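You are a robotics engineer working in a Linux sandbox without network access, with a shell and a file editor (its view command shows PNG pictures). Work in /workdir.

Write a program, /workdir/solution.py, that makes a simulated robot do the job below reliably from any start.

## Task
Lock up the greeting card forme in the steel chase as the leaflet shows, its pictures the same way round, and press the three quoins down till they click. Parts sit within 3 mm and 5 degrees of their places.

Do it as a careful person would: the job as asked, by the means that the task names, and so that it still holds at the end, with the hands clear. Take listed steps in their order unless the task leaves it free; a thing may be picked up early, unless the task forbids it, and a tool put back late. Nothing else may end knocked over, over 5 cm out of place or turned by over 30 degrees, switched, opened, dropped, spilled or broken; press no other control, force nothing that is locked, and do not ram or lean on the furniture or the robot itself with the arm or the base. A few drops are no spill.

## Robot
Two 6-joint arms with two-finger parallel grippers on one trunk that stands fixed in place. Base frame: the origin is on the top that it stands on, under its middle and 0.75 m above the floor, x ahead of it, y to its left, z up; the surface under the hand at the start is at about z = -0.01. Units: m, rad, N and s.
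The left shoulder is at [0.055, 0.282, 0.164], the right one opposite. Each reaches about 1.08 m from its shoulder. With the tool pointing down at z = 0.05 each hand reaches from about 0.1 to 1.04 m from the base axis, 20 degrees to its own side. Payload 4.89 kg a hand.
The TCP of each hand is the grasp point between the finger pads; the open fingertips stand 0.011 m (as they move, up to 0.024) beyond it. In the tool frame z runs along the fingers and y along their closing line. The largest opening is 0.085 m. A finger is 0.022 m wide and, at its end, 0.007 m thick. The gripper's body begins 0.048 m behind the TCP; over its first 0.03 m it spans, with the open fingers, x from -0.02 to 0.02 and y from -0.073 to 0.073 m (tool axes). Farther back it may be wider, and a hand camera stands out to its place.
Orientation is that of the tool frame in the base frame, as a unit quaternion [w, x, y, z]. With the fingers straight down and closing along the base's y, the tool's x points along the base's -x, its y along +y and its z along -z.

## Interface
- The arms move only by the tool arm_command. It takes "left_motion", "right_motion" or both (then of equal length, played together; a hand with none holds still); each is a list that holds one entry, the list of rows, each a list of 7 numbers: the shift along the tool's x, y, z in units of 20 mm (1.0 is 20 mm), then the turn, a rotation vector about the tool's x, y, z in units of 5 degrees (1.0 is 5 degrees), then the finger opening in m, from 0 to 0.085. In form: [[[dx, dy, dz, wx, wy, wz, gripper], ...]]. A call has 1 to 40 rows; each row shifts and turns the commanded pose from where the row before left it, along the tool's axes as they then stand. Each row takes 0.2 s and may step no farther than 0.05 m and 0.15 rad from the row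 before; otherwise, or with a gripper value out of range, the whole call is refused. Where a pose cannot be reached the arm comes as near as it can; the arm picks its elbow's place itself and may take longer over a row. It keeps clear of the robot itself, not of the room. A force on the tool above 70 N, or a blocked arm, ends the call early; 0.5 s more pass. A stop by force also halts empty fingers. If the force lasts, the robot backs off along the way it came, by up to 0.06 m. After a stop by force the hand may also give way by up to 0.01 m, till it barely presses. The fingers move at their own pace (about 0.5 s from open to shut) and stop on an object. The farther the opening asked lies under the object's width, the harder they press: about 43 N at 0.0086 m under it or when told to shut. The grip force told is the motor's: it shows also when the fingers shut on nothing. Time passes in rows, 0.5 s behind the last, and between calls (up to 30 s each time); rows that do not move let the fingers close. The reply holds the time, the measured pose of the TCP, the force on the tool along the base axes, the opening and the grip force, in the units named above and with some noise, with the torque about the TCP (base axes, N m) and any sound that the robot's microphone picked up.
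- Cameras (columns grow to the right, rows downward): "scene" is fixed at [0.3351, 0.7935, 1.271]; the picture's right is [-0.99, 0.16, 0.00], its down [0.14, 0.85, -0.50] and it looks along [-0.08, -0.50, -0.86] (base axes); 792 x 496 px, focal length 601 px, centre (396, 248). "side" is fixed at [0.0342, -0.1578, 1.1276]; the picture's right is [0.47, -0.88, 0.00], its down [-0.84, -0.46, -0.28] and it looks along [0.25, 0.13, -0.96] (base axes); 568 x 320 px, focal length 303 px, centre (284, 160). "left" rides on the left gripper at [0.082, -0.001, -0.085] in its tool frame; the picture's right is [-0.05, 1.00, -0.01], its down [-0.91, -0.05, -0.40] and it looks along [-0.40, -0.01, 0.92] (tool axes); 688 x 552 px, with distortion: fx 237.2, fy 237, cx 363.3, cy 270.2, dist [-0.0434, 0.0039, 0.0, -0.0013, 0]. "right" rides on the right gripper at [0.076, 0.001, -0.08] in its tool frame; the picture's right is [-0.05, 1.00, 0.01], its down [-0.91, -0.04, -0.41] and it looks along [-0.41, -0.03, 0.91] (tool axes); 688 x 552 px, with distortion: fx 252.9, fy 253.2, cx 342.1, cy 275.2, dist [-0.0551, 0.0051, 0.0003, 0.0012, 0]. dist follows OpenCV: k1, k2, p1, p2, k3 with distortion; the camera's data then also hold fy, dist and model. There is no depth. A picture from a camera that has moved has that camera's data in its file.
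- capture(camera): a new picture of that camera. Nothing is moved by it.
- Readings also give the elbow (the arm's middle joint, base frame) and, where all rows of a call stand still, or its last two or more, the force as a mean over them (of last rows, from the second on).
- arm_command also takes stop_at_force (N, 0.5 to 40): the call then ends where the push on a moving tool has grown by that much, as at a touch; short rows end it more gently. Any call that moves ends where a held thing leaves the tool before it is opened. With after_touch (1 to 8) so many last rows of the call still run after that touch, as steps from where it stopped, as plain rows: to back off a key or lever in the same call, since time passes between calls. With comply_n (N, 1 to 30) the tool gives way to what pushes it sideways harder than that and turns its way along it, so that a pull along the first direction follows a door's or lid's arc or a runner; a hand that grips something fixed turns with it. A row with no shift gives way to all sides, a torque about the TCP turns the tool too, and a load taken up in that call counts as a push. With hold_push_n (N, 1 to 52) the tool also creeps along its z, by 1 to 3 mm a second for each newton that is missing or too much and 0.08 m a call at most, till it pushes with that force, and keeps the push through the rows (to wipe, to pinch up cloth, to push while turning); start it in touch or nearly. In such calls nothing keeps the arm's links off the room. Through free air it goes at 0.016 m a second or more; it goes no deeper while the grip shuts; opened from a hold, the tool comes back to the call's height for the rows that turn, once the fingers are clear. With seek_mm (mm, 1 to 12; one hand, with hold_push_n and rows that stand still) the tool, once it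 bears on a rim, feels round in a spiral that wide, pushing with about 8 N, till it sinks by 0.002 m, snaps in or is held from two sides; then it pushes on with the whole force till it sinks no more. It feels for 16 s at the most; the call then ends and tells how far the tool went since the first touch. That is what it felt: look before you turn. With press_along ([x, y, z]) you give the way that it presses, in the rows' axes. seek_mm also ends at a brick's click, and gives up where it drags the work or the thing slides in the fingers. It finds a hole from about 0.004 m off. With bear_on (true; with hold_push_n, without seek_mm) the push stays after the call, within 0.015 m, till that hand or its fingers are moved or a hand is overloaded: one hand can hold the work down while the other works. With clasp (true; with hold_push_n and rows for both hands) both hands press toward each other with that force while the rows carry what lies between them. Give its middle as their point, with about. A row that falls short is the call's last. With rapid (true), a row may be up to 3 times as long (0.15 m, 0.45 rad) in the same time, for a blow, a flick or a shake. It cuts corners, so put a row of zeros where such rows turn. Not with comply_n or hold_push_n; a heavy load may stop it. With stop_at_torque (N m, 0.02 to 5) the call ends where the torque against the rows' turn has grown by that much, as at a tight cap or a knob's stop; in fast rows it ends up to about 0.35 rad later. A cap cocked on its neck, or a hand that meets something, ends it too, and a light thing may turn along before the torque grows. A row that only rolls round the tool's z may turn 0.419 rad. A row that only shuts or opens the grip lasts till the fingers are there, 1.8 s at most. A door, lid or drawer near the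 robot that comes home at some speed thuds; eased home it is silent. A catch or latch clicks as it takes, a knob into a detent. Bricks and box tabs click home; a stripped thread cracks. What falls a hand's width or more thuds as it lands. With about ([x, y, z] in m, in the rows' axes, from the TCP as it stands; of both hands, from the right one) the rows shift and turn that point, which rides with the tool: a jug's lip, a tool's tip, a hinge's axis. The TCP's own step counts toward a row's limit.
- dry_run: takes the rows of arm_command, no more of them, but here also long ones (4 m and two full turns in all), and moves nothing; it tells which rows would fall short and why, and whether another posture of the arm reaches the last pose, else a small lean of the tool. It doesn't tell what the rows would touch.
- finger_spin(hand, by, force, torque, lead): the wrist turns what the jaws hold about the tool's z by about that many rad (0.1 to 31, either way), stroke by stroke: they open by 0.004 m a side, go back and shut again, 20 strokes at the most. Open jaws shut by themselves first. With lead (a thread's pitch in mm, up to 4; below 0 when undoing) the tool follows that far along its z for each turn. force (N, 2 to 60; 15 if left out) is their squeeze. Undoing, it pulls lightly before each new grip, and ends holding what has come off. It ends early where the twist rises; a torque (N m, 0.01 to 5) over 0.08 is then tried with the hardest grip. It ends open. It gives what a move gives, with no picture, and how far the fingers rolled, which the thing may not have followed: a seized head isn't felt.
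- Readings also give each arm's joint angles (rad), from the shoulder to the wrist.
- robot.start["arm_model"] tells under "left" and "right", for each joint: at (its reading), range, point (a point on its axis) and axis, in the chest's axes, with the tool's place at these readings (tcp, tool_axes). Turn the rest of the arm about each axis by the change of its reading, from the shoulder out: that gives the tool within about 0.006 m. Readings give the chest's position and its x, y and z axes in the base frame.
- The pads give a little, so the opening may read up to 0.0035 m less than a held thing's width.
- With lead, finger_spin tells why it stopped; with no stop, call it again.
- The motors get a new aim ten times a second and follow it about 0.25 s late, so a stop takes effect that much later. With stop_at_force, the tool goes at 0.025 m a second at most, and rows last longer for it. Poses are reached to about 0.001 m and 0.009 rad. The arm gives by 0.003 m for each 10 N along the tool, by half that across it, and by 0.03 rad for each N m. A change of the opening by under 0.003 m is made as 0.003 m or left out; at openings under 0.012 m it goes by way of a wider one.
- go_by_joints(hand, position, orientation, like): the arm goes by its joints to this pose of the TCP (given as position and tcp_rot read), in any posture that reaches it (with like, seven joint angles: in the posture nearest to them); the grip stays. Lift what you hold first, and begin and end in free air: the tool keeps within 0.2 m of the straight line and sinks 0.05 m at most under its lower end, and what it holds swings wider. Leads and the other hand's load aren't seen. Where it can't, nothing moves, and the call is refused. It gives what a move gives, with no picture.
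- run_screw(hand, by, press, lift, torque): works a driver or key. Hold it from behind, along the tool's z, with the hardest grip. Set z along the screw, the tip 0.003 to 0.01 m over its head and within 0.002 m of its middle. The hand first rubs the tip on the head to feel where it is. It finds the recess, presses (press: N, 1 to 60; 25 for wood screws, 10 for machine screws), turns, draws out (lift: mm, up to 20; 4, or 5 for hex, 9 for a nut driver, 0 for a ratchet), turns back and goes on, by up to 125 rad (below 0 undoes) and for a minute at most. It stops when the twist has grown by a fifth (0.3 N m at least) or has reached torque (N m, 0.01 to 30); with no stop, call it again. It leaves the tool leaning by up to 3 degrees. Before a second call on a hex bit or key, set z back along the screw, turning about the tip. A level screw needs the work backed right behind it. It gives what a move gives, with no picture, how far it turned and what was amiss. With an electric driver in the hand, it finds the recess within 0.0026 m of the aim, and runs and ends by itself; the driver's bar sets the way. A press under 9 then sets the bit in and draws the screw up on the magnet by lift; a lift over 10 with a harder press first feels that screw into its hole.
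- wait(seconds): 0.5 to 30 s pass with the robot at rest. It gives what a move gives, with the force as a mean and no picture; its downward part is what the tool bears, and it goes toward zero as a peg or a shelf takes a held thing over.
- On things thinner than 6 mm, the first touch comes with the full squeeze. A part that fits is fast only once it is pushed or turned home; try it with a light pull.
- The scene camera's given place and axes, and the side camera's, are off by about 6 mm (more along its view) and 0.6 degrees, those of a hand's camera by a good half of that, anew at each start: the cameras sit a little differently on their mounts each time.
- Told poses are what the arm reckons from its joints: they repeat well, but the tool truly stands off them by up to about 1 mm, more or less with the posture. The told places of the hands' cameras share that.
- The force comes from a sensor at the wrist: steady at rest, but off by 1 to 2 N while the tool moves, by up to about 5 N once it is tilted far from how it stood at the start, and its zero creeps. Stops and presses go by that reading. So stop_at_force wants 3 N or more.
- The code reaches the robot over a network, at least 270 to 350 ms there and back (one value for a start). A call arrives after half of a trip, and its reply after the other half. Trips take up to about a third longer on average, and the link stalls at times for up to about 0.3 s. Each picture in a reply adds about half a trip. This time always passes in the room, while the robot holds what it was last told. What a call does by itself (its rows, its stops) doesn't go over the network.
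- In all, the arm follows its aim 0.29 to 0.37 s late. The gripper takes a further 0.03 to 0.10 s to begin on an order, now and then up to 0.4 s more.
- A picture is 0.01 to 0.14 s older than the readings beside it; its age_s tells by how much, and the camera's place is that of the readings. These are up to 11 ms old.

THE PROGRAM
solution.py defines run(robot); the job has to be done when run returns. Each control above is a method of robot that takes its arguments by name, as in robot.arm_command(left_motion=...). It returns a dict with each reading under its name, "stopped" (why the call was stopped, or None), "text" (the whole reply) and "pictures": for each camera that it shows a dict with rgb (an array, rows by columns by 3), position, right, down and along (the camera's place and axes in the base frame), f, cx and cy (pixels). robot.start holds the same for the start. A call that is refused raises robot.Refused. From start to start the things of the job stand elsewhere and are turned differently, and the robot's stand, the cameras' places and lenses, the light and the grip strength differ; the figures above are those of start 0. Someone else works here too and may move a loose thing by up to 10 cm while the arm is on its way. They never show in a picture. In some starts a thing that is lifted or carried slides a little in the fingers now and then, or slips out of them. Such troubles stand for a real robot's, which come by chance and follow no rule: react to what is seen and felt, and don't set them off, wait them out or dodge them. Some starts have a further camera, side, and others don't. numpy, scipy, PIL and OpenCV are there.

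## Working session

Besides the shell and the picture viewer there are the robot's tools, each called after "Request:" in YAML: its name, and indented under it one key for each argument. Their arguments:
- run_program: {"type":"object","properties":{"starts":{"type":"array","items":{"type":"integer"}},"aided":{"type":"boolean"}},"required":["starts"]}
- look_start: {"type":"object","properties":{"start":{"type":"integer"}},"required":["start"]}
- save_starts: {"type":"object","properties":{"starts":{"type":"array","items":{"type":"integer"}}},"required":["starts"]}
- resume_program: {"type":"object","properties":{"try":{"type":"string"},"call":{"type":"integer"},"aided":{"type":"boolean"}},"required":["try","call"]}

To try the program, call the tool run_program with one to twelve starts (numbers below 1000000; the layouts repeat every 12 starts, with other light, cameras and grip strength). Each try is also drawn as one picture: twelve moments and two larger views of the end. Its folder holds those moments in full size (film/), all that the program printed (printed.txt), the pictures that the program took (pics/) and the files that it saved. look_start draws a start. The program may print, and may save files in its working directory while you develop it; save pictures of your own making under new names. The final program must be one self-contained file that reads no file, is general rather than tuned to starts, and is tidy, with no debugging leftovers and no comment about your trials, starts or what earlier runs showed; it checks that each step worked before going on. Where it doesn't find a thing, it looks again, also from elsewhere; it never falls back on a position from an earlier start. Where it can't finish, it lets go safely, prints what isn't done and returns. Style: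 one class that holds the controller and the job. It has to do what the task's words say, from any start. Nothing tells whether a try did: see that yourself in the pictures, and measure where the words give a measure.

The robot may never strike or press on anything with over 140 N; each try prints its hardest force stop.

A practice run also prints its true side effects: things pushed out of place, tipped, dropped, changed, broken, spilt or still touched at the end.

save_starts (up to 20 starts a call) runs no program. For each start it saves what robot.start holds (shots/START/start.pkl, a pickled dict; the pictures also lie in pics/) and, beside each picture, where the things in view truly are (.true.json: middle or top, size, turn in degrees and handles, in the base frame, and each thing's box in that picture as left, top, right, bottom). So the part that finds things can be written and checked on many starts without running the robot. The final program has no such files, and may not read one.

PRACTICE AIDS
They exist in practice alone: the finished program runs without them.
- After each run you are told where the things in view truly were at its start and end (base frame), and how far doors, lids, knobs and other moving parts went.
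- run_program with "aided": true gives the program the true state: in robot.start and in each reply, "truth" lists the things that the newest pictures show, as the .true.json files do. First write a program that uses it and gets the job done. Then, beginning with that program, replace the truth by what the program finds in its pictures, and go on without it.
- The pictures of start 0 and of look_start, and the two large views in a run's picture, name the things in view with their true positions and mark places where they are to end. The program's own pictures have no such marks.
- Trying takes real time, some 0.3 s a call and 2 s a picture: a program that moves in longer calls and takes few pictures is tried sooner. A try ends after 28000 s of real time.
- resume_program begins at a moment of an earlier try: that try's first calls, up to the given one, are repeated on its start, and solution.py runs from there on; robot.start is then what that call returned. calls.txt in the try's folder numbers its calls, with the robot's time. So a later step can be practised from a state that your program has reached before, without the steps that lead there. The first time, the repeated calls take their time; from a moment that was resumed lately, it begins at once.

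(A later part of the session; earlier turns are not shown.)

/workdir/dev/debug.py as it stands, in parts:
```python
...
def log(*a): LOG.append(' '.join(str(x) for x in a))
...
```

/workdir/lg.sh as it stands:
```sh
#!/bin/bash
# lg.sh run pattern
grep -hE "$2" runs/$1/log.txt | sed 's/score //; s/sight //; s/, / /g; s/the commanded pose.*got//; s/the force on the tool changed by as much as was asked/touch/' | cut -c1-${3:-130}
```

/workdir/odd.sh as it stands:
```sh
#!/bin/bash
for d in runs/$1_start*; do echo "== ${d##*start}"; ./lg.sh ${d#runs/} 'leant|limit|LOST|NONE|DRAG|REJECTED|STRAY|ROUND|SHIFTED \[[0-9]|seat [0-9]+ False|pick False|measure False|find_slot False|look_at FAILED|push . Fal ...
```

Request:
run_program:
  starts: [400,401,402,403,404,405,406,407,408,409,410,411]

```text
start 400: the program ran to its end; ended at 1182 s after 440 calls; force stops 0; side effects: none; picture: runs/040_start400/film.png
truly, at the start (base frame, m): long wooden stick middle [0.307, 0.357, 0.007], turned 108.0 degrees; copper lantern die middle [0.334, -0.328, 0.01], turned -111.0 degrees; green spacer middle [0.473, 0.12, 0.008], turned -55.0 degrees; big brass die middle [0.371, -0.086, 0.01], turned 42.0 degrees; green spacer middle [0.397, 0.258, 0.008], turned -23.0 degrees; copper lantern die middle [0.267, -0.203, 0.01], turned 74.0 degrees; long wooden stick middle [0.407, 0.568, 0.007], turned -15.0 degrees; black quad middle [0.491, 0.416, 0.008], turned -36.0 degrees; long brass die middle [0.467, 0.066, 0.01], turned -168.0 degrees; small coin die middle [0.037, -0.112, 0.01], turned -129.0 degrees; black quad middle [0.305, -0.068, 0.008], turned 87.0 degrees; long wooden stick middle [0.093, 0.239, 0.007], turned 77.0 degrees; dark side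 stick middle [0.251, -0.116, 0.007], turned 80.0 degrees; red spring quoin middle [0.552, 0.199, 0.008], turned 86.0 degrees; red spring quoin middle [0.376, -0.198, 0.008], turned 170.0 degrees; blue spring quoin middle [0.187, 0.189, 0.008], turned 7.0 degrees
truly, at the end (base frame, m): long wooden stick middle [0.369, 0.097, 0.011], turned 78.0 degrees; copper lantern die middle [0.351, 0.167, 0.015], turned -102.0 degrees; green spacer middle [0.33, 0.065, 0.012], turned -102.0 degrees; big brass die middle [0.338, 0.104, 0.015], turned -102.0 degrees; green spacer middle [0.346, 0.142, 0.012], turned -102.0 degrees; copper lantern die middle [0.325, 0.04, 0.015], turned -102.0 degrees; long wooden stick middle [0.307, 0.11, 0.011], turned -102.0 degrees; black quad middle [0.302, 0.184, 0.012], turned -102.0 degrees; long brass die middle [0.29, 0.125, 0.015], turned -102.0 degrees; small coin die middle [0.278, 0.067, 0.015], turned -102.0 degrees; black quad middle [0.273, 0.044, 0.012], turned 78.0 degrees; long wooden stick middle [0.269, 0.118, 0.011], turned 78.0 degrees; dark side stick middle [0.299, 0.018, 0.011], turned -102.0 degrees; red spring quoin middle [0.236, 0.077, 0.013], turned 78.0 degrees; red spring quoin middle [0.254, 0.163, 0.013], turned 78.0 degrees; blue spring quoin middle [0.295, -0.004, 0.013], turned -102.0 degrees
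The forme is locked up and all three quoins have clicked.
calls 440 pictures 76 cpu 108 clock 1181.6

start 401: the program ran to its end; ended at 1180 s after 454 calls; force stops 0; side effects: none; picture: runs/040_start401/film.png
truly, at the start (base frame, m): long wooden stick middle [0.261, 0.172, 0.004], turned -95.0 degrees; copper lantern die middle [0.373, -0.293, 0.007], turned 100.0 degrees; green spacer middle [0.221, -0.296, 0.005], turned -11.0 degrees; big brass die middle [0.279, -0.242, 0.007], turned -5.0 degrees; green spacer middle [0.125, 0.18, 0.005], turned 116.0 degrees; copper lantern die middle [0.331, 0.305, 0.007], turned -180.0 degrees; long wooden stick middle [0.181, 0.305, 0.004], turned 98.0 degrees; black quad middle [0.204, -0.422, 0.005], turned 139.0 degrees; long brass die middle [0.02, -0.214, 0.007], turned -8.0 degrees; small coin die middle [0.516, -0.025, 0.007], turned -36.0 degrees; black quad middle [0.394, -0.104, 0.005], turned 160.0 degrees; long wooden stick middle [0.408, 0.128, 0.004], turned -32.0 degrees; dark side stick middle [0.186, -0.021, 0.004], turned -166.0 degrees; red spring quoin middle [0.4, -0.483, 0.005], turned -148.0 degrees; red spring quoin middle [0.132, -0.13, 0.005], turned 77.0 degrees; blue spring quoin middle [0.479, -0.055, 0.005], turned -124.0 degrees
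truly, at the end (base frame, m): long wooden stick middle [0.361, -0.053, 0.008], turned 83.0 degrees; copper lantern die middle [0.34, 0.012, 0.011], turned -97.0 degrees; green spacer middle [0.337, -0.012, 0.009], turned -97.0 degrees; big brass die middle [0.332, -0.049, 0.011], turned -97.0 degrees; green spacer middle [0.327, -0.086, 0.009], turned 83.0 degrees; copper lantern die middle [0.324, -0.109, 0.011], turned -97.0 degrees; long wooden stick middle [0.303, -0.046, 0.008], turned 83.0 degrees; black quad middle [0.276, -0.109, 0.009], turned -97.0 degrees; long brass die middle [0.286, -0.032, 0.011], turned -97.0 degrees; small coin die middle [0.279, -0.087, 0.011], turned -7.0 degrees; black quad middle [0.293, 0.023, 0.009], turned 83.0 degrees; long wooden stick middle [0.266, -0.041, 0.008], turned -97.0 degrees; dark side stick middle [0.302, -0.132, 0.008], turned -97.0 degrees; red spring quoin middle [0.239, -0.081, 0.01], turned 82.0 degrees; red spring quoin middle [0.25, 0.001, 0.01], turned -98.0 degrees; blue spring quoin middle [0.299, -0.152, 0.01], turned 82.0 degrees
The forme is locked up and all three quoins have clicked.
calls 454 pictures 72 cpu 115 clock 1179.5

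start 402: the program ran to its end; ended at 1454 s after 546 calls; force stops 0; side effects: none; picture: runs/040_start402/film.png
truly, at the start (base frame, m): long wooden stick middle [0.15, -0.093, -0.001], turned -106.0 degrees; copper lantern die middle [0.134, 0.185, 0.002], turned 176.0 degrees; green spacer middle [0.278, -0.285, 0.0], turned 120.0 degrees; big brass die middle [0.35, -0.456, 0.002], turned -37.0 degrees; green spacer middle [0.204, -0.268, 0.0], turned 96.0 degrees; copper lantern die middle [0.319, 0.156, 0.002], turned 115.0 degrees; long wooden stick middle [0.415, 0.285, -0.001], turned -93.0 degrees; black quad middle [0.463, -0.097, 0.0], turned -116.0 degrees; long brass die middle [0.37, -0.227, 0.002], turned 68.0 degrees; small coin die middle [0.447, -0.347, 0.002], turned -107.0 degrees; black quad middle [0.465, -0.202, 0.0], turned 14.0 degrees; long wooden stick middle [0.332, 0.349, -0.001], turned -53.0 degrees; dark side stick middle [0.456, 0.071, -0.001], turned 163.0 degrees; red spring quoin middle [0.441, -0.022, 0.0], turned 174.0 degrees; red spring quoin middle [0.457, -0.405, 0.0], turned -67.0 degrees; blue spring quoin middle [0.41, 0.14, 0.0], turned -95.0 degrees
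truly, at the end (base frame, m): long wooden stick middle [0.307, -0.033, 0.003], turned 93.0 degrees; copper lantern die middle [0.341, -0.093, 0.006], turned -87.0 degrees; green spacer middle [0.335, 0.006, 0.004], turned 93.0 degrees; big brass die middle [0.337, -0.031, 0.006], turned -87.0 degrees; green spacer middle [0.339, -0.069, 0.004], turned 93.0 degrees; copper lantern die middle [0.334, 0.031, 0.006], turned -87.0 degrees; long wooden stick middle [0.367, -0.03, 0.003], turned 93.0 degrees; black quad middle [0.293, -0.102, 0.004], turned -177.0 degrees; long brass die middle [0.288, -0.023, 0.006], turned -87.0 degrees; small coin die middle [0.291, -0.08, 0.006], turned -177.0 degrees; black quad middle [0.285, 0.034, 0.004], turned 3.0 degrees; long wooden stick middle [0.269, -0.036, 0.003], turned -87.0 degrees; dark side stick middle [0.323, -0.12, 0.003], turned 93.0 degrees; red spring quoin middle [0.246, 0.003, 0.004], turned 93.0 degrees; red spring quoin middle [0.25, -0.08, 0.004], turned -87.0 degrees; blue spring quoin middle [0.324, -0.141, 0.004], turned -87.0 degrees
The forme is locked up and all three quoins have clicked.
calls 546 pictures 110 cpu 162 clock 1453.4

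start 403: the program ran to its end; ended at 1161 s after 434 calls; force stops 0; side effects: none; picture: runs/040_start403/film.png
truly, at the start (base frame, m): long wooden stick middle [0.342, 0.251, -0.001], turned 85.0 degrees; copper lantern die middle [0.117, 0.101, 0.002], turned 93.0 degrees; green spacer middle [0.138, -0.113, 0.0], turned 33.0 degrees; big brass die middle [0.092, 0.295, 0.002], turned -129.0 degrees; green spacer middle [0.03, 0.193, 0.0], turned 12.0 degrees; copper lantern die middle [0.241, -0.518, 0.002], turned -28.0 degrees; long wooden stick middle [0.185, 0.243, -0.001], turned -98.0 degrees; black quad middle [0.186, -0.328, 0.0], turned 144.0 degrees; long brass die middle [0.225, 0.154, 0.002], turned 89.0 degrees; small coin die middle [0.237, -0.399, 0.002], turned -149.0 degrees; black quad middle [0.392, 0.039, 0.0], turned 136.0 degrees; long wooden stick middle [0.448, 0.225, -0.001], turned 131.0 degrees; dark side stick middle [0.363, -0.207, -0.001], turned 121.0 degrees; red spring quoin middle [0.319, -0.307, 0.0], turned 113.0 degrees; red spring quoin middle [0.249, 0.282, 0.0], turned -61.0 degrees; blue spring quoin middle [0.182, -0.207, 0.0], turned -92.0 degrees
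truly, at the end (base frame, m): long wooden stick middle [0.327, -0.033, 0.004], turned -91.0 degrees; copper lantern die middle [0.296, 0.033, 0.007], turned -91.0 degrees; green spacer middle [0.296, 0.008, 0.005], turned -91.0 degrees; big brass die middle [0.295, -0.032, 0.007], turned -91.0 degrees; green spacer middle [0.295, -0.072, 0.005], turned -91.0 degrees; copper lantern die middle [0.295, -0.097, 0.007], turned -91.0 degrees; long wooden stick middle [0.264, -0.032, 0.004], turned 89.0 degrees; black quad middle [0.243, -0.103, 0.005], turned -1.0 degrees; long brass die middle [0.244, -0.02, 0.007], turned -91.0 degrees; small coin die middle [0.244, -0.079, 0.007], turned -1.0 degrees; black quad middle [0.245, 0.04, 0.005], turned -1.0 degrees; long wooden stick middle [0.224, -0.032, 0.004], turned -91.0 degrees; dark side stick middle [0.274, -0.124, 0.004], turned 89.0 degrees; red spring quoin middle [0.201, -0.078, 0.005], turned 89.0 degrees; red spring quoin middle [0.202, 0.01, 0.005], turned -91.0 degrees; blue spring quoin middle [0.274, -0.146, 0.005], turned 90.0 degrees
The forme is locked up and all three quoins have clicked.
calls 434 pictures 79 cpu 125 clock 1160.4

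start 404: the program ran to its end; ended at 1477 s after 526 calls; force stops 1, the hardest at 327 N; side effects: none; picture: runs/040_start404/film.png
truly, at the start (base frame, m): long wooden stick middle [0.045, -0.109, 0.0], turned -144.0 degrees; copper lantern die middle [0.411, -0.286, 0.004], turned 171.0 degrees; green spacer middle [0.322, -0.441, 0.001], turned -85.0 degrees; big brass die middle [0.374, -0.582, 0.004], turned 26.0 degrees; green spacer middle [0.407, -0.349, 0.001], turned -168.0 degrees; copper lantern die middle [0.392, -0.144, 0.004], turned 5.0 degrees; long wooden stick middle [0.164, 0.082, 0.0], turned -33.0 degrees; black quad middle [0.098, -0.306, 0.001], turned 165.0 degrees; long brass die middle [0.339, -0.351, 0.004], turned 142.0 degrees; small coin die middle [0.208, -0.364, 0.004], turned 123.0 degrees; black quad middle [0.229, -0.437, 0.001], turned -169.0 degrees; long wooden stick middle [0.271, 0.133, 0.0], turned 94.0 degrees; dark side stick middle [0.173, -0.199, 0.0], turned -173.0 degrees; red spring quoin middle [0.226, 0.344, 0.002], turned -108.0 degrees; red spring quoin middle [0.463, 0.045, 0.002], turned 59.0 degrees; blue spring quoin middle [0.346, 0.119, 0.002], turned -174.0 degrees
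truly, at the end (base frame, m): long wooden stick middle [0.284, -0.127, 0.005], turned -85.0 degrees; copper lantern die middle [0.321, -0.187, 0.008], turned -85.0 degrees; green spacer middle [0.318, -0.162, 0.006], turned -85.0 degrees; big brass die middle [0.315, -0.124, 0.008], turned -85.0 degrees; green spacer middle [0.311, -0.085, 0.006], turned 95.0 degrees; copper lantern die middle [0.309, -0.061, 0.008], turned -85.0 degrees; long wooden stick middle [0.345, -0.121, 0.005], turned -85.0 degrees; black quad middle [0.272, -0.198, 0.006], turned 95.0 degrees; long brass die middle [0.264, -0.117, 0.008], turned -85.0 degrees; small coin die middle [0.269, -0.175, 0.008], turned 95.0 degrees; black quad middle [0.259, -0.06, 0.006], turned -175.0 degrees; long wooden stick middle [0.246, -0.131, 0.005], turned 95.0 degrees; dark side stick middle [0.303, -0.215, 0.005], turned 95.0 degrees; red spring quoin middle [0.228, -0.177, 0.006], turned -85.0 degrees; red spring quoin middle [0.22, -0.093, 0.006], turned -84.0 degrees; blue spring quoin middle [0.305, -0.236, 0.006], turned 95.0 degrees
The forme is locked up and all three quoins have clicked.
calls 526 pictures 100 cpu 150 clock 1476.4

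start 405: the program ran to its end; ended at 1277 s after 484 calls; force stops 0; side effects: none; picture: runs/040_start405/film.png
truly, at the start (base frame, m): long wooden stick middle [0.479, 0.3, 0.0], turned -4.0 degrees; copper lantern die middle [0.183, -0.356, 0.003], turned -121.0 degrees; green spacer middle [0.53, -0.253, 0.001], turned -173.0 degrees; big brass die middle [0.151, -0.223, 0.003], turned -91.0 degrees; green spacer middle [0.325, 0.154, 0.001], turned -123.0 degrees; copper lantern die middle [0.307, -0.221, 0.003], turned -109.0 degrees; long wooden stick middle [0.337, 0.458, 0.0], turned 142.0 degrees; black quad middle [0.325, 0.244, 0.001], turned -167.0 degrees; long brass die middle [0.354, -0.3, 0.003], turned 177.0 degrees; small coin die middle [0.12, 0.043, 0.003], turned 28.0 degrees; black quad middle [0.235, 0.101, 0.001], turned 124.0 degrees; long wooden stick middle [0.446, 0.169, 0.0], turned -68.0 degrees; dark side stick middle [0.196, 0.297, 0.0], turned 155.0 degrees; red spring quoin middle [0.376, -0.418, 0.001], turned 132.0 degrees; red spring quoin middle [0.478, -0.185, 0.001], turned 94.0 degrees; blue spring quoin middle [0.201, -0.432, 0.001], turned -161.0 degrees
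truly, at the end (base frame, m): long wooden stick middle [0.36, -0.02, 0.005], turned -91.0 degrees; copper lantern die middle [0.327, -0.084, 0.008], turned -91.0 degrees; green spacer middle [0.328, -0.058, 0.006], turned 89.0 degrees; big brass die middle [0.328, -0.019, 0.008], turned -91.0 degrees; green spacer middle [0.329, 0.02, 0.006], turned 89.0 degrees; copper lantern die middle [0.329, 0.046, 0.008], turned -91.0 degrees; long wooden stick middle [0.297, -0.019, 0.005], turned 89.0 degrees; black quad middle [0.277, -0.09, 0.006], turned 179.0 degrees; long brass die middle [0.277, -0.007, 0.008], turned -91.0 degrees; small coin die middle [0.277, -0.066, 0.008], turned 89.0 degrees; black quad middle [0.278, 0.052, 0.006], turned 89.0 degrees; long wooden stick middle [0.258, -0.019, 0.005], turned -91.0 degrees; dark side stick middle [0.307, -0.11, 0.005], turned 89.0 degrees; red spring quoin middle [0.234, -0.064, 0.006], turned 89.0 degrees; red spring quoin middle [0.235, 0.023, 0.006], turned 90.0 degrees; blue spring quoin middle [0.307, -0.132, 0.006], turned -91.0 degrees
The forme is locked up and all three quoins have clicked.
calls 484 pictures 87 cpu 126 clock 1276.6

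start 406: the program ran to its end; ended at 1155 s after 436 calls; force stops 0; side effects: none; picture: runs/040_start406/film.png
truly, at the start (base frame, m): long wooden stick middle [0.185, 0.271, 0.006], turned -117.0 degrees; copper lantern die middle [0.401, -0.177, 0.009], turned -152.0 degrees; green spacer middle [0.235, 0.46, 0.007], turned 62.0 degrees; big brass die middle [0.392, 0.272, 0.009], turned 125.0 degrees; green spacer middle [0.394, 0.009, 0.007], turned 25.0 degrees; copper lantern die middle [0.252, -0.164, 0.009], turned 179.0 degrees; long wooden stick middle [0.485, 0.432, 0.006], turned 76.0 degrees; black quad middle [0.349, -0.141, 0.007], turned 57.0 degrees; long brass die middle [0.053, 0.28, 0.009], turned 95.0 degrees; small coin die middle [0.163, -0.143, 0.009], turned -166.0 degrees; black quad middle [0.309, -0.331, 0.007], turned 7.0 degrees; long wooden stick middle [0.435, 0.172, 0.006], turned 68.0 degrees; dark side stick middle [0.43, -0.071, 0.006], turned 107.0 degrees; red spring quoin middle [0.097, 0.079, 0.007], turned -82.0 degrees; red spring quoin middle [0.061, -0.164, 0.007], turned 8.0 degrees; blue spring quoin middle [0.296, 0.352, 0.007], turned 19.0 degrees
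truly, at the end (base frame, m): long wooden stick middle [0.239, 0.068, 0.011], turned -88.0 degrees; copper lantern die middle [0.314, 0.004, 0.014], turned -88.0 degrees; green spacer middle [0.311, 0.112, 0.012], turned -88.0 degrees; big brass die middle [0.312, 0.071, 0.014], turned -88.0 degrees; green spacer middle [0.313, 0.03, 0.012], turned -88.0 degrees; copper lantern die middle [0.31, 0.138, 0.014], turned -88.0 degrees; long wooden stick middle [0.279, 0.07, 0.011], turned -88.0 degrees; black quad middle [0.257, 0.143, 0.012], turned 2.0 degrees; long brass die middle [0.259, 0.082, 0.014], turned -88.0 degrees; small coin die middle [0.26, 0.02, 0.014], turned -178.0 degrees; black quad middle [0.261, -0.005, 0.012], turned -88.0 degrees; long wooden stick middle [0.345, 0.071, 0.011], turned -88.0 degrees; dark side stick middle [0.294, -0.025, 0.011], turned -88.0 degrees; red spring quoin middle [0.213, 0.111, 0.012], turned -88.0 degrees; red spring quoin middle [0.216, 0.02, 0.012], turned -88.0 degrees; blue spring quoin middle [0.294, -0.048, 0.012], turned -88.0 degrees
The forme is locked up and all three quoins have clicked.
calls 436 pictures 73 cpu 111 clock 1154.7

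start 407: the program ran to its end; ended at 1254 s after 471 calls; force stops 0; side effects: none; picture: runs/040_start407/film.png
truly, at the start (base frame, m): long wooden stick middle [0.352, 0.212, 0.003], turned -162.0 degrees; copper lantern die middle [0.146, 0.232, 0.006], turned 118.0 degrees; green spacer middle [0.108, -0.255, 0.004], turned 77.0 degrees; big brass die middle [0.442, -0.327, 0.006], turned -40.0 degrees; green spacer middle [0.197, -0.256, 0.004], turned -82.0 degrees; copper lantern die middle [0.301, -0.559, 0.006], turned -132.0 degrees; long wooden stick middle [0.343, 0.082, 0.003], turned -97.0 degrees; black quad middle [0.439, -0.103, 0.004], turned -119.0 degrees; long brass die middle [0.516, -0.276, 0.006], turned 72.0 degrees; small coin die middle [0.286, -0.274, 0.006], turned 179.0 degrees; black quad middle [0.344, -0.482, 0.004], turned -135.0 degrees; long wooden stick middle [0.165, 0.013, 0.003], turned 96.0 degrees; dark side stick middle [0.109, -0.11, 0.003], turned -17.0 degrees; red spring quoin middle [0.195, 0.144, 0.004], turned 48.0 degrees; red spring quoin middle [0.416, -0.206, 0.004], turned -107.0 degrees; blue spring quoin middle [0.434, 0.315, 0.004], turned 110.0 degrees
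truly, at the end (base frame, m): long wooden stick middle [0.357, -0.095, 0.007], turned 97.0 degrees; copper lantern die middle [0.335, -0.161, 0.01], turned -83.0 degrees; green spacer middle [0.332, -0.136, 0.008], turned 97.0 degrees; big brass die middle [0.327, -0.098, 0.01], turned -83.0 degrees; green spacer middle [0.323, -0.06, 0.008], turned -83.0 degrees; copper lantern die middle [0.32, -0.036, 0.01], turned -83.0 degrees; long wooden stick middle [0.259, -0.107, 0.007], turned 97.0 degrees; black quad middle [0.27, -0.036, 0.008], turned -173.0 degrees; long brass die middle [0.277, -0.093, 0.01], turned -83.0 degrees; small coin die middle [0.284, -0.15, 0.01], turned 97.0 degrees; black quad middle [0.286, -0.173, 0.008], turned -173.0 degrees; long wooden stick middle [0.297, -0.102, 0.007], turned 97.0 degrees; dark side stick middle [0.318, -0.189, 0.007], turned -83.0 degrees; red spring quoin middle [0.242, -0.153, 0.009], turned -83.0 degrees; red spring quoin middle [0.232, -0.069, 0.009], turned 96.0 degrees; blue spring quoin middle [0.32, -0.21, 0.009], turned 97.0 degrees
The forme is locked up and all three quoins have clicked.
calls 471 pictures 83 cpu 121 clock 1253.7

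start 408: the program ran to its end; ended at 1192 s after 442 calls; force stops 0; side effects: none; picture: runs/040_start408/film.png
truly, at the start (base frame, m): long wooden stick middle [0.185, 0.17, -0.001], turned 83.0 degrees; copper lantern die middle [0.237, -0.478, 0.002], turned -96.0 degrees; green spacer middle [0.459, -0.072, 0.0], turned 102.0 degrees; big brass die middle [0.296, -0.325, 0.002], turned -115.0 degrees; green spacer middle [0.229, 0.246, 0.0], turned 175.0 degrees; copper lantern die middle [0.375, -0.179, 0.002], turned -116.0 degrees; long wooden stick middle [0.444, 0.071, -0.001], turned -60.0 degrees; black quad middle [0.339, -0.368, 0.0], turned 80.0 degrees; long brass die middle [0.296, -0.216, 0.002], turned 149.0 degrees; small coin die middle [0.101, -0.001, 0.002], turned -111.0 degrees; black quad middle [0.195, -0.329, 0.0], turned -17.0 degrees; long wooden stick middle [0.226, 0.461, -0.001], turned -82.0 degrees; dark side stick middle [0.5, 0.323, -0.001], turned -74.0 degrees; red spring quoin middle [0.462, -0.325, 0.0], turned -135.0 degrees; red spring quoin middle [0.186, 0.298, 0.0], turned 2.0 degrees; blue spring quoin middle [0.488, -0.26, 0.0], turned 118.0 degrees
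truly, at the end (base frame, m): long wooden stick middle [0.369, 0.016, 0.004], turned -82.0 degrees; copper lantern die middle [0.347, -0.054, 0.007], turned -82.0 degrees; green spacer middle [0.343, -0.028, 0.005], turned 98.0 degrees; big brass die middle [0.337, 0.012, 0.007], turned -82.0 degrees; green spacer middle [0.331, 0.053, 0.005], turned 98.0 degrees; copper lantern die middle [0.328, 0.079, 0.007], turned -82.0 degrees; long wooden stick middle [0.265, 0.001, 0.004], turned -82.0 degrees; black quad middle [0.295, -0.068, 0.005], turned 8.0 degrees; long brass die middle [0.283, 0.017, 0.007], turned -82.0 degrees; small coin die middle [0.292, -0.044, 0.007], turned -172.0 degrees; black quad middle [0.274, 0.077, 0.005], turned -82.0 degrees; long wooden stick middle [0.305, 0.007, 0.004], turned 98.0 degrees; dark side stick middle [0.33, -0.085, 0.004], turned -82.0 degrees; red spring quoin middle [0.235, 0.04, 0.005], turned 98.0 degrees; red spring quoin middle [0.248, -0.049, 0.005], turned -82.0 degrees; blue spring quoin middle [0.333, -0.107, 0.005], turned 98.0 degrees
The forme is locked up and all three quoins have clicked.
calls 442 pictures 75 cpu 133 clock 1191.5

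start 409: the program ran to its end; ended at 1483 s after 532 calls; force stops 1, the hardest at 70 N; side effects: none; picture: runs/040_start409/film.png
truly, at the start (base frame, m): long wooden stick middle [0.242, -0.389, -0.001], turned 91.0 degrees; copper lantern die middle [0.402, -0.236, 0.002], turned 64.0 degrees; green spacer middle [0.133, -0.31, 0.0], turned 150.0 degrees; big brass die middle [0.004, -0.192, 0.002], turned 82.0 degrees; green spacer middle [-0.073, -0.347, 0.0], turned 118.0 degrees; copper lantern die middle [0.165, -0.361, 0.002], turned -126.0 degrees; long wooden stick middle [0.125, 0.011, -0.001], turned 64.0 degrees; black quad middle [0.349, 0.091, 0.0], turned 62.0 degrees; long brass die middle [0.511, 0.254, 0.002], turned 3.0 degrees; small coin die middle [0.15, 0.141, 0.002], turned 78.0 degrees; black quad middle [0.076, -0.107, 0.0], turned 119.0 degrees; long wooden stick middle [0.545, 0.128, -0.001], turned -168.0 degrees; dark side stick middle [0.261, 0.126, -0.001], turned 151.0 degrees; red spring quoin middle [0.249, 0.289, 0.0], turned 76.0 degrees; red spring quoin middle [0.362, -0.293, 0.0], turned 18.0 degrees; blue spring quoin middle [0.084, -0.193, 0.0], turned -13.0 degrees
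truly, at the end (base frame, m): long wooden stick middle [0.201, -0.102, 0.004], turned -105.0 degrees; copper lantern die middle [0.283, -0.058, 0.007], turned -105.0 degrees; green spacer middle [0.277, -0.082, 0.005], turned 75.0 degrees; big brass die middle [0.267, -0.119, 0.007], turned -105.0 degrees; green spacer middle [0.258, -0.156, 0.005], turned 75.0 degrees; copper lantern die middle [0.251, -0.179, 0.007], turned -105.0 degrees; long wooden stick middle [0.297, -0.127, 0.004], turned -105.0 degrees; black quad middle [0.237, -0.04, 0.005], turned -15.0 degrees; long brass die middle [0.222, -0.095, 0.007], turned -105.0 degrees; small coin die middle [0.208, -0.151, 0.007], turned 75.0 degrees; black quad middle [0.202, -0.173, 0.005], turned 75.0 degrees; long wooden stick middle [0.238, -0.111, 0.004], turned 75.0 degrees; dark side stick middle [0.226, -0.199, 0.004], turned -105.0 degrees; red spring quoin middle [0.168, -0.139, 0.005], turned -105.0 degrees; red spring quoin middle [0.189, -0.057, 0.005], turned 75.0 degrees; blue spring quoin middle [0.22, -0.22, 0.005], turned -105.0 degrees
The forme is locked up and all three quoins have clicked.
calls 532 pictures 103 cpu 133 clock 1483.0

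start 410: the program ran to its end; ended at 1331 s after 506 calls; force stops 0; side effects: none; picture: runs/040_start410/film.png
truly, at the start (base frame, m): long wooden stick middle [0.203, 0.23, 0.002], turned -68.0 degrees; copper lantern die middle [0.226, 0.4, 0.005], turned 102.0 degrees; green spacer middle [0.313, -0.276, 0.003], turned 49.0 degrees; big brass die middle [0.108, -0.298, 0.005], turned -53.0 degrees; green spacer middle [0.362, -0.217, 0.003], turned 68.0 degrees; copper lantern die middle [0.256, -0.203, 0.005], turned -119.0 degrees; long wooden stick middle [0.389, 0.181, 0.002], turned 166.0 degrees; black quad middle [0.15, 0.371, 0.003], turned 103.0 degrees; long brass die middle [0.075, -0.176, 0.005], turned 144.0 degrees; small coin die middle [0.333, -0.456, 0.005], turned 157.0 degrees; black quad middle [0.387, -0.153, 0.003], turned 144.0 degrees; long wooden stick middle [0.346, 0.403, 0.002], turned 41.0 degrees; dark side stick middle [0.254, 0.263, 0.002], turned -1.0 degrees; red spring quoin middle [0.065, 0.276, 0.003], turned 50.0 degrees; red spring quoin middle [0.382, 0.106, 0.003], turned -93.0 degrees; blue spring quoin middle [0.418, -0.022, 0.003], turned 84.0 degrees
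truly, at the end (base frame, m): long wooden stick middle [0.338, 0.015, 0.007], turned -84.0 degrees; copper lantern die middle [0.315, -0.05, 0.01], turned -84.0 degrees; green spacer middle [0.304, 0.051, 0.008], turned -84.0 degrees; big brass die middle [0.308, 0.012, 0.01], turned -84.0 degrees; green spacer middle [0.312, -0.026, 0.008], turned -84.0 degrees; copper lantern die middle [0.301, 0.075, 0.01], turned -84.0 degrees; long wooden stick middle [0.277, 0.009, 0.007], turned 96.0 degrees; black quad middle [0.266, -0.062, 0.008], turned 96.0 degrees; long brass die middle [0.257, 0.018, 0.01], turned -84.0 degrees; small coin die middle [0.263, -0.039, 0.01], turned -174.0 degrees; black quad middle [0.251, 0.076, 0.008], turned 96.0 degrees; long wooden stick middle [0.239, 0.005, 0.007], turned -84.0 degrees; dark side stick middle [0.298, -0.078, 0.007], turned -84.0 degrees; red spring quoin middle [0.222, -0.042, 0.008], turned 96.0 degrees; red spring quoin middle [0.213, 0.042, 0.008], turned 96.0 degrees; blue spring quoin middle [0.3, -0.1, 0.008], turned 96.0 degrees
The forme is locked up and all three quoins have clicked.
calls 506 pictures 85 cpu 128 clock 1330.7

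start 411: the program ran to its end; ended at 1386 s after 524 calls; force stops 0; side effects: none; picture: runs/040_start411/film.png
truly, at the start (base frame, m): long wooden stick middle [0.406, 0.143, 0.002], turned -111.0 degrees; copper lantern die middle [0.22, -0.321, 0.005], turned -1.0 degrees; green spacer middle [0.45, 0.046, 0.003], turned 22.0 degrees; big brass die middle [-0.001, -0.229, 0.005], turned 74.0 degrees; green spacer middle [0.328, 0.026, 0.003], turned -61.0 degrees; copper lantern die middle [0.363, -0.292, 0.005], turned 130.0 degrees; long wooden stick middle [0.172, 0.288, 0.002], turned -158.0 degrees; black quad middle [0.329, -0.402, 0.003], turned 130.0 degrees; long brass die middle [0.263, -0.489, 0.005], turned 103.0 degrees; small coin die middle [0.448, -0.508, 0.005], turned -50.0 degrees; black quad middle [0.312, 0.36, 0.003], turned -145.0 degrees; long wooden stick middle [0.432, 0.321, 0.002], turned 111.0 degrees; dark side stick middle [0.154, -0.017, 0.002], turned -44.0 degrees; red spring quoin middle [0.154, -0.494, 0.003], turned -158.0 degrees; red spring quoin middle [0.2, 0.178, 0.003], turned 87.0 degrees; blue spring quoin middle [0.139, -0.168, 0.003], turned -27.0 degrees
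truly, at the end (base frame, m): long wooden stick middle [0.248, -0.111, 0.007], turned 89.0 degrees; copper lantern die middle [0.318, -0.049, 0.01], turned -91.0 degrees; green spacer middle [0.316, -0.15, 0.008], turned -91.0 degrees; big brass die middle [0.316, -0.112, 0.01], turned -91.0 degrees; green spacer middle [0.317, -0.074, 0.008], turned -91.0 degrees; copper lantern die middle [0.315, -0.175, 0.01], turned -91.0 degrees; long wooden stick middle [0.347, -0.113, 0.007], turned 89.0 degrees; black quad middle [0.269, -0.042, 0.008], turned 89.0 degrees; long brass die middle [0.267, -0.1, 0.01], turned -91.0 degrees; small coin die middle [0.266, -0.157, 0.01], turned -91.0 degrees; black quad middle [0.266, -0.18, 0.008], turned -91.0 degrees; long wooden stick middle [0.286, -0.112, 0.007], turned 89.0 degrees; dark side stick middle [0.295, -0.2, 0.007], turned 89.0 degrees; red spring quoin middle [0.225, -0.155, 0.008], turned -91.0 degrees; red spring quoin middle [0.227, -0.07, 0.008], turned 88.0 degrees; blue spring quoin middle [0.294, -0.221, 0.008], turned -91.0 degrees
The forme is locked up and all three quoins have clicked.
calls 524 pictures 91 cpu 122 clock 1386.3
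```

```bash
cd /workdir && ./odd.sh 040 '|REPLY [^N]|FAILED'
```

```text
== 400
== 401
== 402
 217 r pick False open-width 19.9 rolled False F 1 away 0 
 351 REPLY stopped in row 7 (right hand): the held thing left the tool; the commanded pose is now th
 351 r pick False open-width -8.8 rolled False F 1 away 0 
 367 r look_round ROUND [369.2 221.3] long stick 3/3 (8s)
 372 r pick False open-width 19.9 rolled True F 1 away 0 
 502 r lower short 11.3 
== 403
 292 REPLY stopped in row 7 (left hand): the held thing left the tool; the commanded pose is now the
 292 l pick False open-width -8.8 rolled False F 1 away 0 
 308 l look_round ROUND [189.4 -323.4] black quad 2/2 (6s)
 394 REPLY stopped in row 31 (right hand): touch;  ['snap'] []
 409 REPLY stopped in row 31 (left hand): touch;  ['snap'] []
 422 REPLY stopped in row 31 (left hand): touch;  ['snap'] []
== 404
 193 REPLY stopped in row 5 (right hand): the held thing left the tool; the commanded pose is now th
 193 r pick False open-width -9.7 rolled False F 0 away 0 
 209 r look_round ROUND [15.9 -129.5] long stick 3/3 (11s)
 420 REPLY stopped in row 7 (right hand): the held thing left the tool; the commanded pose is now th
 420 r pick False open-width -10.5 rolled False F 0 away 0 
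 437 r look_round ROUND [230.3 342.4] red quoin 2/2 (6s)
 442 REPLY stopped in row 5 (right hand): the held thing left the tool; the commanded pose is now th
 442 r travel FAILED [-0.41  0.31  0.31  0.24 -0.08 -2.83] got [-1.07  0.74  0.34  0.07 -0.24 -1.84]
 442 r lower LOST 
 459 r look_round ROUND [243.7 310.7] red quoin 2/2 (7s)
 504 REPLY stopped in row 4 (right hand): the force on the tool passed its limit at 327 N (the readi
== 405
 139 REPLY stopped in row 7 (left hand): the held thing left the tool; the commanded pose is now the
 139 l pick False open-width -8.6 rolled False F 1 away 0 
 155 l look_round ROUND [150.3 -222.8] big die 1/1 (9s)
 254 l pick False open-width 19.8 rolled False F 1 away 0 
 442 l lower short 11.9 
== 406
 398 r lower short 16.9 
== 407
 396 l shifted SHIFTED [11] 
 405 l push 1 False [2.6 0.1] 
 415 REPLY stopped in row 31 (left hand): touch;  ['snap'] []
== 408
 418 REPLY stopped in row 30 (right hand): touch;  ['snap'] []
== 409
 183 REPLY stopped in row 7 (left hand): the held thing left the tool; the commanded pose is now the
 183 l pick False open-width -9.0 rolled False F 3 away 19 
 199 l look_round ROUND [189.2 -337.5] lantern die 2/2 (6s)
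 374 REPLY stopped in row 7 (left hand): the held thing left the tool; the commanded pose is now the
 374 l pick False open-width -8.6 rolled False F 1 away 0 
 390 l look_round ROUND [240.7 89.1] side stick 1/1 (6s)
 424 REPLY stopped in row 6 (left hand): the held thing left the tool; the commanded pose is now the
 424 l pick False open-width -9.1 rolled False F 1 away 0 
 440 l look_round ROUND [362.0 -293.0] red quoin 2/2 (6s)
 492 REPLY stopped in row 4 (left hand): the force on the tool passed its limit at 70 N (the reading
== 410
 174 l pick False open-width 20.3 rolled False F 1 away 0 
 315 l travel FAILED [ 0.45  0.28  0.21  0.99  0.19 -0.12] got [ 0.46  0.29  0.22  0.98  0.19 -0.12]
 421 REPLY stopped in row 7 (right hand): the held thing left the tool; the commanded pose is now th
 421 r pick False open-width -9.2 rolled False F 1 away 0 
 437 r look_round ROUND [68.2 271.7] red quoin 2/2 (7s)
== 411
 402 REPLY stopped in row 8 (right hand): the held thing left the tool; the commanded pose is now th
 402 r travel FAILED [-0.77  0.36  0.31  0.   -0.    0.8 ] got [-1.05  0.55  0.35  0.   -0.   -1.4 ]
 402 r lower LOST 
 419 r look_round ROUND [218.2 125.1] red quoin 2/2 (5s)
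```

```bash
cd /workdir && tail -42 runs/040_start404/log.txt | cut -c1-420; echo; tail -32 runs/040_start409/log.txt | cut -c1-420
```

```text
 394 l seat 12 True [-0.0, 0.5] 
 400 l shifted SHIFTED [] (3s)
 402 l look_closely red quoin True [463.5, 45.8, 0.5] score 0.97 cost 1.7 
 406 l pick True open-width 0.0 rolled False F 1 away 0 
 408 l lower short 1.3 
 408 l find_slot True [-0.2, 0.4, 1.3] 
 412 l measure True score 0.96 sight 1.00 at [-57.7, 62.1] yaw 0.3 
 412 l seat 13 True [0.5, 0.1] 
 416 r look_closely red quoin True [225.7, 343.7, 0.5] score 0.97 cost 3.5 
 420 REPLY stopped in row 7 (right hand): the held thing left the tool; the commanded pose is now the measured one [] []
 420 r pick False open-width -10.5 rolled False F 0 away 0 
 437 r locate exam red quoin at [221.7, 342.1, 0.3] up [-0.  0.  1.] e0.61 c0.81 f0.97 n5 
 437 r look_round ROUND [230.3, 342.4] red quoin 2/2 (6s)
 437 r look_closely red quoin True [221.7, 342.1, 0.3] score 1.51 cost 3.0 
 441 r pick True open-width 0.1 rolled False F 1 away 0 
 442 REPLY stopped in row 5 (right hand): the held thing left the tool; the commanded pose is now the measured one [] []
 442 r travel FAILED [-0.41  0.31  0.31  0.24 -0.08 -2.83] got [-1.07  0.74  0.34  0.07 -0.24 -1.84] 
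 442 r lower LOST 
 459 r locate exam red quoin at [222.4, 343.0, 0.3] up [-0. -0.  1.] e0.58 c0.78 f0.97 n5 
 459 r look_round ROUND [243.7, 310.7] red quoin 2/2 (7s)
 459 r look_closely red quoin True [222.4, 343.0, 0.3] score 1.46 cost 3.0 
 464 r pick True open-width 0.1 rolled False F 1 away 0 
 466 r lower short 1.2 
 466 r find_slot True [0.1, -0.2, 1.2] 
 470 r measure True score 0.98 sight 1.00 at [-57.8, -23.6] yaw 0.0 
 470 r seat 14 True [0.3, -0.3] 
 473 r look_closely blue quoin True [345.4, 119.1, 0.5] score 0.98 cost 1.7 
 477 r pick True open-width -0.1 rolled False F 1 away 0 
 479 r lower short 0.2 
 479 r find_slot True [0.3, 0.5, 0.2] 
 483 r measure True score 0.94 sight 1.00 at [13.9, -89.3] yaw 0.1 
 483 r seat 15 True [0.4, -0.2] 
 485 r touch_top 1.1 
 491 REPLY None ['snap'] []
 493 r press True 
 496 r touch_top 1.0 
 504 REPLY stopped in row 4 (right hand): the force on the tool passed its limit at 327 N (the readings are from after the stop); the commanded pose is now the measured one ['snap'] []
 506 r press True 
 508 r touch_top 1.2 
 516 REPLY None ['snap'] []
 518 r press True 
 524 r shifted SHIFTED [] (3s)

 424 l pick False open-width -9.1 rolled False F 1 away 0 
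 440 l locate exam red quoin at [362.8, -298.6, -0.4] up [-0. -0.  1.] e0.58 c0.85 f0.97 n5 
 440 l look_round ROUND [362.0, -293.0] red quoin 2/2 (6s)
 440 l look_closely red quoin True [362.8, -298.6, -0.4] score 1.49 cost 1.7 
 444 l pick True open-width -0.1 rolled False F 1 away 0 
 446 l lower short 0.8 
 446 l find_slot True [0.6, -0.2, 0.8] 
 450 l measure True score 0.95 sight 1.00 at [-57.3, 61.7] yaw -0.1 
 450 l seat 13 True [0.3, 0.3] 
 455 r look_closely red quoin True [249.9, 288.2, 0.4] score 0.97 cost 2.2 
 459 r pick True open-width -0.1 rolled False F 1 away 0 
 462 r lower short 1.3 
 462 r find_slot True [-0.1, -0.1, 1.3] 
 466 r measure True score 0.97 sight 1.00 at [-57.3, -22.7] yaw -0.1 
 466 r seat 14 True [0.3, 0.4] 
 470 l look_closely blue quoin True [84.0, -193.3, 0.4] score 0.97 cost 2.2 
 474 l pick True open-width 0.1 rolled False F 1 away 0 
 477 l lower short 2.0 
 477 l find_slot True [-0.0, 0.1, 2.0] 
 481 l measure True score 0.96 sight 1.00 at [13.3, -88.6] yaw -0.1 
 481 l seat 15 True [-0.2, -0.2] 
 483 l touch_top 0.9 
 492 REPLY stopped in row 4 (left hand): the force on the tool passed its limit at 70 N (the readings are from after the stop); the commanded pose is now the measured one ['snap'] []
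 494 l press True 
 496 l touch_top -0.0 
 505 REPLY None ['snap'] []
 507 l press True 
 509 l touch_top 1.9 
 520 REPLY None ['snap'] []
 522 l press True 
 530 l measure True score 0.74 sight 1.00 at [-15.8, 33.3] yaw 0.2 
 530 l shifted SHIFTED [] (3s)
```

```bash
cd /workdir && sed -n '485,526p' runs/040_start404/calls.txt | tr '\n' ';'; echo; sed -n '478,500p' runs/040_start409/calls.txt | tr '\n' ';'; ls runs/040_start404/film | head -20
```

```text
485 1384.2 s arm_command;486 1386.0 s arm_command;487 1387.8 s arm_command;488 1389.6 s arm_command;489 1391.4 s arm_command;490 1393.2 s arm_command;491 1395.0 s arm_command;492 1398.4 s arm_command;493 1399.6 s arm_command;494 1405.2 s arm_command;495 1406.6 s arm_command;496 1411.0 s arm_command;497 1412.8 s arm_command;498 1414.6 s arm_command;499 1416.4 s arm_command;500 1418.2 s arm_command;501 1420.1 s arm_command;502 1421.8 s arm_command;503 1423.6 s arm_command;504 1425.5 s arm_command;505 1429.3 s arm_command;506 1430.6 s arm_command;507 1434.0 s arm_command;508 1438.4 s arm_command;509 1440.2 s arm_command;510 1442.0 s arm_command;511 1443.8 s arm_command;512 1445.6 s arm_command;513 1447.4 s arm_command;514 1449.2 s arm_command;515 1451.0 s arm_command;516 1452.8 s arm_command;517 1456.2 s arm_command;518 1457.4 s arm_command;519 1459.1 s arm_command;520 1459.5 s capture;521 1461.3 s arm_command;522 1461.7 s capture;523 1463.7 s arm_command;524 1464.0 s capture;525 1474.2 s arm_command;526 1476.4 s arm_command;
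478 1368.6 s arm_command;479 1369.8 s arm_command;480 1371.4 s arm_command;481 1371.7 s capture;482 1374.0 s arm_command;483 1378.8 s arm_command;484 1380.7 s arm_command;485 1382.6 s arm_command;486 1384.5 s arm_command;487 1386.4 s arm_command;488 1388.3 s arm_command;489 1390.2 s arm_command;490 1392.0 s arm_command;491 1393.9 s arm_command;492 1395.5 s arm_command;493 1399.0 s arm_command;494 1400.2 s arm_command;495 1401.7 s arm_command;496 1406.5 s arm_command;497 1408.3 s arm_command;498 1410.2 s arm_command;499 1412.1 s arm_command;500 1413.9 s arm_command;00_0s.png
01_45s.png
02_109s.png
03_188s.png
04_270s.png
05_338s.png
06_476s.png
07_591s.png
08_821s.png
09_1143s.png
10_1272s.png
11_1477s.png
```

```bash
cd /workdir && cp -r dev old/dev_ctx7b && grep -h "passed its limit" runs/*/log.txt | cut -c1-200 | head; grep -l "passed its limit" runs/*/log.txt; python - <<'E'
# how many press calls each quoin took (2 mm of aim a call), over the logged runs
import glob,re,collections
c=collections.Counter()
for f in sorted(glob.glob('runs/0[234]*/log.txt')):
    last=None
    for l in open(f):
        w=l.split()
        if len(w)>2 and w[2]=='touch_top': last=int(w[0])
        if 'snap' in l and last and int(w[0])-last<16:
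            c[int(w[0])-last]+=1
            if int(w[0])-last>=8: print(f,int(w[0])-last,'limit' in l)
print(sorted(c.items()))
E
cat > solution.py <<'E'
import numpy as np
def run(robot):
    r=robot.start; z0=r['right_position'][2]; p0=np.array(r['right_position'])
    print(p0, r['right_tcp_rot'], r['right_contact_force'], r['right_opening'])
    for i in range(10):
        r=robot.arm_command(right_motion=[[[0,0,0.5/20,0,0,0,0.0]]*4])
        print(i, np.round((np.array(r['right_position'])-p0)*1000,1), r['right_contact_force'], r['right_ft_torque'], r['right_opening'], r.get('heard'), r['stopped'], {k:v for k,v in r.items() if 'hard' in k})
        if r.get('heard') or r['stopped']: print(r['text']); break
E
```

```text
 114 REPLY stopped in row 2 (right hand): the force on the tool passed its limit at 70 N (the readings are from after the stop); the commanded pose is now the measured one {'stops so far': '1, the har
 273 REPLY stopped in row 21 (left hand): the force on the tool passed its limit at 70 N (the readings are from after the stop); the commanded pose is now the measured one {} ['stops so far: 1, the ha
 476 REPLY stopped in row 5 (right hand): the force on the tool passed its limit at 106 N (the readings are from after the stop); the commanded pose is now the measured one ['snap'] []
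 484 REPLY stopped in row 5 (right hand): the force on the tool passed its limit at 145 N (the readings are from after the stop); the commanded pose is now the measured one ['snap'] []
 504 REPLY stopped in row 4 (right hand): the force on the tool passed its limit at 327 N (the readings are from after the stop); the commanded pose is now the measured one ['snap'] []
 492 REPLY stopped in row 4 (left hand): the force on the tool passed its limit at 70 N (the readings are from after the stop); the commanded pose is now the measured one ['snap'] []
runs/011_start5/log.txt
runs/014_start3/log.txt
runs/022_start104/log.txt
runs/040_start404/log.txt
runs/040_start409/log.txt
runs/025_start104/log.txt 8 False
runs/025_start104/log.txt 8 False
runs/025_start110/log.txt 8 False
runs/025_start110/log.txt 9 False
runs/026_start205/log.txt 9 False
runs/026_start205/log.txt 10 False
runs/026_start205/log.txt 10 False
runs/026_start209/log.txt 8 False
runs/031_start303/log.txt 10 False
runs/031_start303/log.txt 10 False
runs/031_start303/log.txt 11 False
runs/031_start304/log.txt 10 False
runs/031_start304/log.txt 8 False
runs/031_start304/log.txt 9 False
runs/031_start306/log.txt 8 False
runs/031_start307/log.txt 9 False
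runs/031_start310/log.txt 8 False
runs/031_start310/log.txt 9 False
runs/035_start312/log.txt 9 False
runs/035_start312/log.txt 8 False
runs/035_start312/log.txt 9 False
runs/035_start314/log.txt 8 FalseTraceback (most recent call last):
  File "<stdin>", line 9, in <module>
ValueError: invalid literal for int() with base 10: 'return'
```

Request:
resume_program:
  try: "040_start404"
  call: 496

```text
start 404: the program ran to its end; ended at 1426 s after 8 calls; force stops 1, the hardest at 327 N; side effects: fq front0 is still touched; picture: runs/041_start404/film.png
truly, at the start (base frame, m): long wooden stick middle [0.045, -0.109, 0.0], turned -144.0 degrees; copper lantern die middle [0.411, -0.286, 0.004], turned 171.0 degrees; green spacer middle [0.322, -0.441, 0.001], turned -85.0 degrees; big brass die middle [0.374, -0.582, 0.004], turned 26.0 degrees; green spacer middle [0.407, -0.349, 0.001], turned -168.0 degrees; copper lantern die middle [0.392, -0.144, 0.004], turned 5.0 degrees; long wooden stick middle [0.164, 0.082, 0.0], turned -33.0 degrees; black quad middle [0.098, -0.306, 0.001], turned 165.0 degrees; long brass die middle [0.339, -0.351, 0.004], turned 142.0 degrees; small coin die middle [0.208, -0.364, 0.004], turned 123.0 degrees; black quad middle [0.229, -0.437, 0.001], turned -169.0 degrees; long wooden stick middle [0.271, 0.133, 0.0], turned 94.0 degrees; dark side stick middle [0.173, -0.199, 0.0], turned -173.0 degrees; red spring quoin middle [0.226, 0.344, 0.002], turned -108.0 degrees; red spring quoin middle [0.463, 0.045, 0.002], turned 59.0 degrees; blue spring quoin middle [0.346, 0.119, 0.002], turned -174.0 degrees
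truly, at the end (base frame, m): long wooden stick middle [0.284, -0.127, 0.005], turned -85.0 degrees; copper lantern die middle [0.321, -0.187, 0.008], turned -85.0 degrees; green spacer middle [0.318, -0.162, 0.006], turned -85.0 degrees; big brass die middle [0.315, -0.124, 0.008], turned -85.0 degrees; green spacer middle [0.311, -0.085, 0.006], turned 95.0 degrees; copper lantern die middle [0.309, -0.061, 0.008], turned -85.0 degrees; long wooden stick middle [0.345, -0.121, 0.005], turned -85.0 degrees; black quad middle [0.272, -0.198, 0.006], turned 95.0 degrees; long brass die middle [0.264, -0.117, 0.008], turned -85.0 degrees; small coin die middle [0.269, -0.175, 0.008], turned 95.0 degrees; black quad middle [0.259, -0.06, 0.006], turned -175.0 degrees; long wooden stick middle [0.246, -0.131, 0.005], turned 95.0 degrees; dark side stick middle [0.303, -0.215, 0.005], turned 95.0 degrees; red spring quoin middle [0.228, -0.177, 0.006], turned -85.0 degrees; red spring quoin middle [0.22, -0.093, 0.006], turned -84.0 degrees; blue spring quoin middle [0.306, -0.236, 0.008], turned 95.0 degrees
[ 0.2288 -0.1776  0.0407] [-0.001, 0.674, 0.738, 0.003] [0.3, 0.3, 1.0] 0.0
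0 [ 0.3  0.1 -0.1] [-0.8, -0.3, 7.4] [-0.1, 0.11, 0.05] 0.0 None None {}
1 [ 0.3  0.2 -0.2] [1.9, 1.6, 9.0] [-0.04, 0.05, 0.05] 0.0 None None {}
2 [ 0.   0.1 -0.4] [-3.6, -0.6, 23.4] [-0.12, 0.09, 0.04] 0.0 None None {}
3 [ 0.5  0.4 -0.4] [-4.0, -3.1, 21.6] [-0.19, 0.22, 0.04] 0.0 None None {}
4 [ 0.4  0.3 -0.5] [-1.3, 1.2, 22.7] [-0.17, 0.16, 0.06] 0.0 None None {}
5 [ 0.3  0.4 -0.5] [0.3, 1.1, 19.2] [-0.12, 0.03, 0.04] 0.0 None None {}
6 [ 0.4  0.6 -0.5] [-5.8, -2.7, 39.6] [-0.15, 0.21, 0.04] 0.0 None None {}
7 [ 0.5  0.5 -1. ] [2.8, 2.6, 5.6] [-0.09, 0.09, 0.03] 0.0 snap stopped in row 4 (right hand): the force on the tool passed its limit at 327 N (the readings are from after the stop); the commanded pose is now the measured one {}
clock: 1425.5
left_position: [-0.0279, 0.9305, 0.4353]
left_tcp_rot: [0.001, 0.842, -0.539, -0.002]
left_contact_force: [0.5, 1.4, 0.6]
left_ft_torque: [-0.2, 0.12, 0.03]
left_opening: 0.0853
left_grip_force: 0.1
left_joint angles: [-2.002, 0.042, 0.0, 1.3, 1.346, 1.574, 0.0]
left_elbow: [0.059, 0.4391, 0.5888]
right_position: [0.2293, -0.1771, 0.0397]
right_tcp_rot: [0.004, 0.674, 0.739, 0.003]
right_contact_force: [2.8, 2.6, 5.6]
right_ft_torque: [-0.09, 0.09, 0.03]
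right_opening: 0.0
right_grip_force: 14.1
right_joint angles: [0.496, -0.218, 0.0, 2.653, 2.442, 1.576, 1.976]
right_elbow: [-0.0241, -0.4581, 0.5788]
right joints allow a turn about the tool's z of: [1.047, -4.887]
chest position: [0.0, 0.0002, 0.164]
chest axes: [[1.0, 0.0001, -0.0003], [-0.0001, 1.0, -0.0002], [0.0003, 0.0002, 1.0]]
heard: snap
stops so far: 1, the hardest at 327 N
stopped in row 4 (right hand): the force on the tool passed its limit at 327 N (the readings are from after the stop); the commanded pose is now the measured one
```

```bash
cd /workdir && cat > solution.py <<'E'
import numpy as np
def run(robot):
    r=robot.start; p0=np.array(r['right_position'])
    def go(dz,n,op,rest=0):
        r=robot.arm_command(right_motion=[[[0,0,dz/20/max(n,1),0,0,0,op]]*n+[[0,0,0,0,0,0,op]]*rest])
        return r
    def show(tag,r):
        print(tag, np.round((np.array(r['right_position'])-p0)*1000,1), r['right_contact_force'][2], [v[2] for k,v in r.items() if 'mean' in k and 'right' in k and 'force' in k], r['right_opening'], r['right_grip_force'], r.get('heard') or '', (r['stopped'] or '')[:90])
    for depth in (4,8):
        show('d%d'%depth,go(4,8,0.0,3))
        for k in range(4): show('  ',go(0,0,0.0,3))
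    go(-14,10,0.0); go(0,0,0.016,3); 
    show('open16',go(6,10,0.016,2))
    for depth in (4,8):
        show('d%d'%depth,go(4,8,0.016,3))
        for k in range(4): show('  ',go(0,0,0.016,3))
    for i in range(10):
        r=go(1,2,0.016,2); show(9+i,r)
        if r.get('heard') or r['stopped']: break
E
```

```text
(no output)
```

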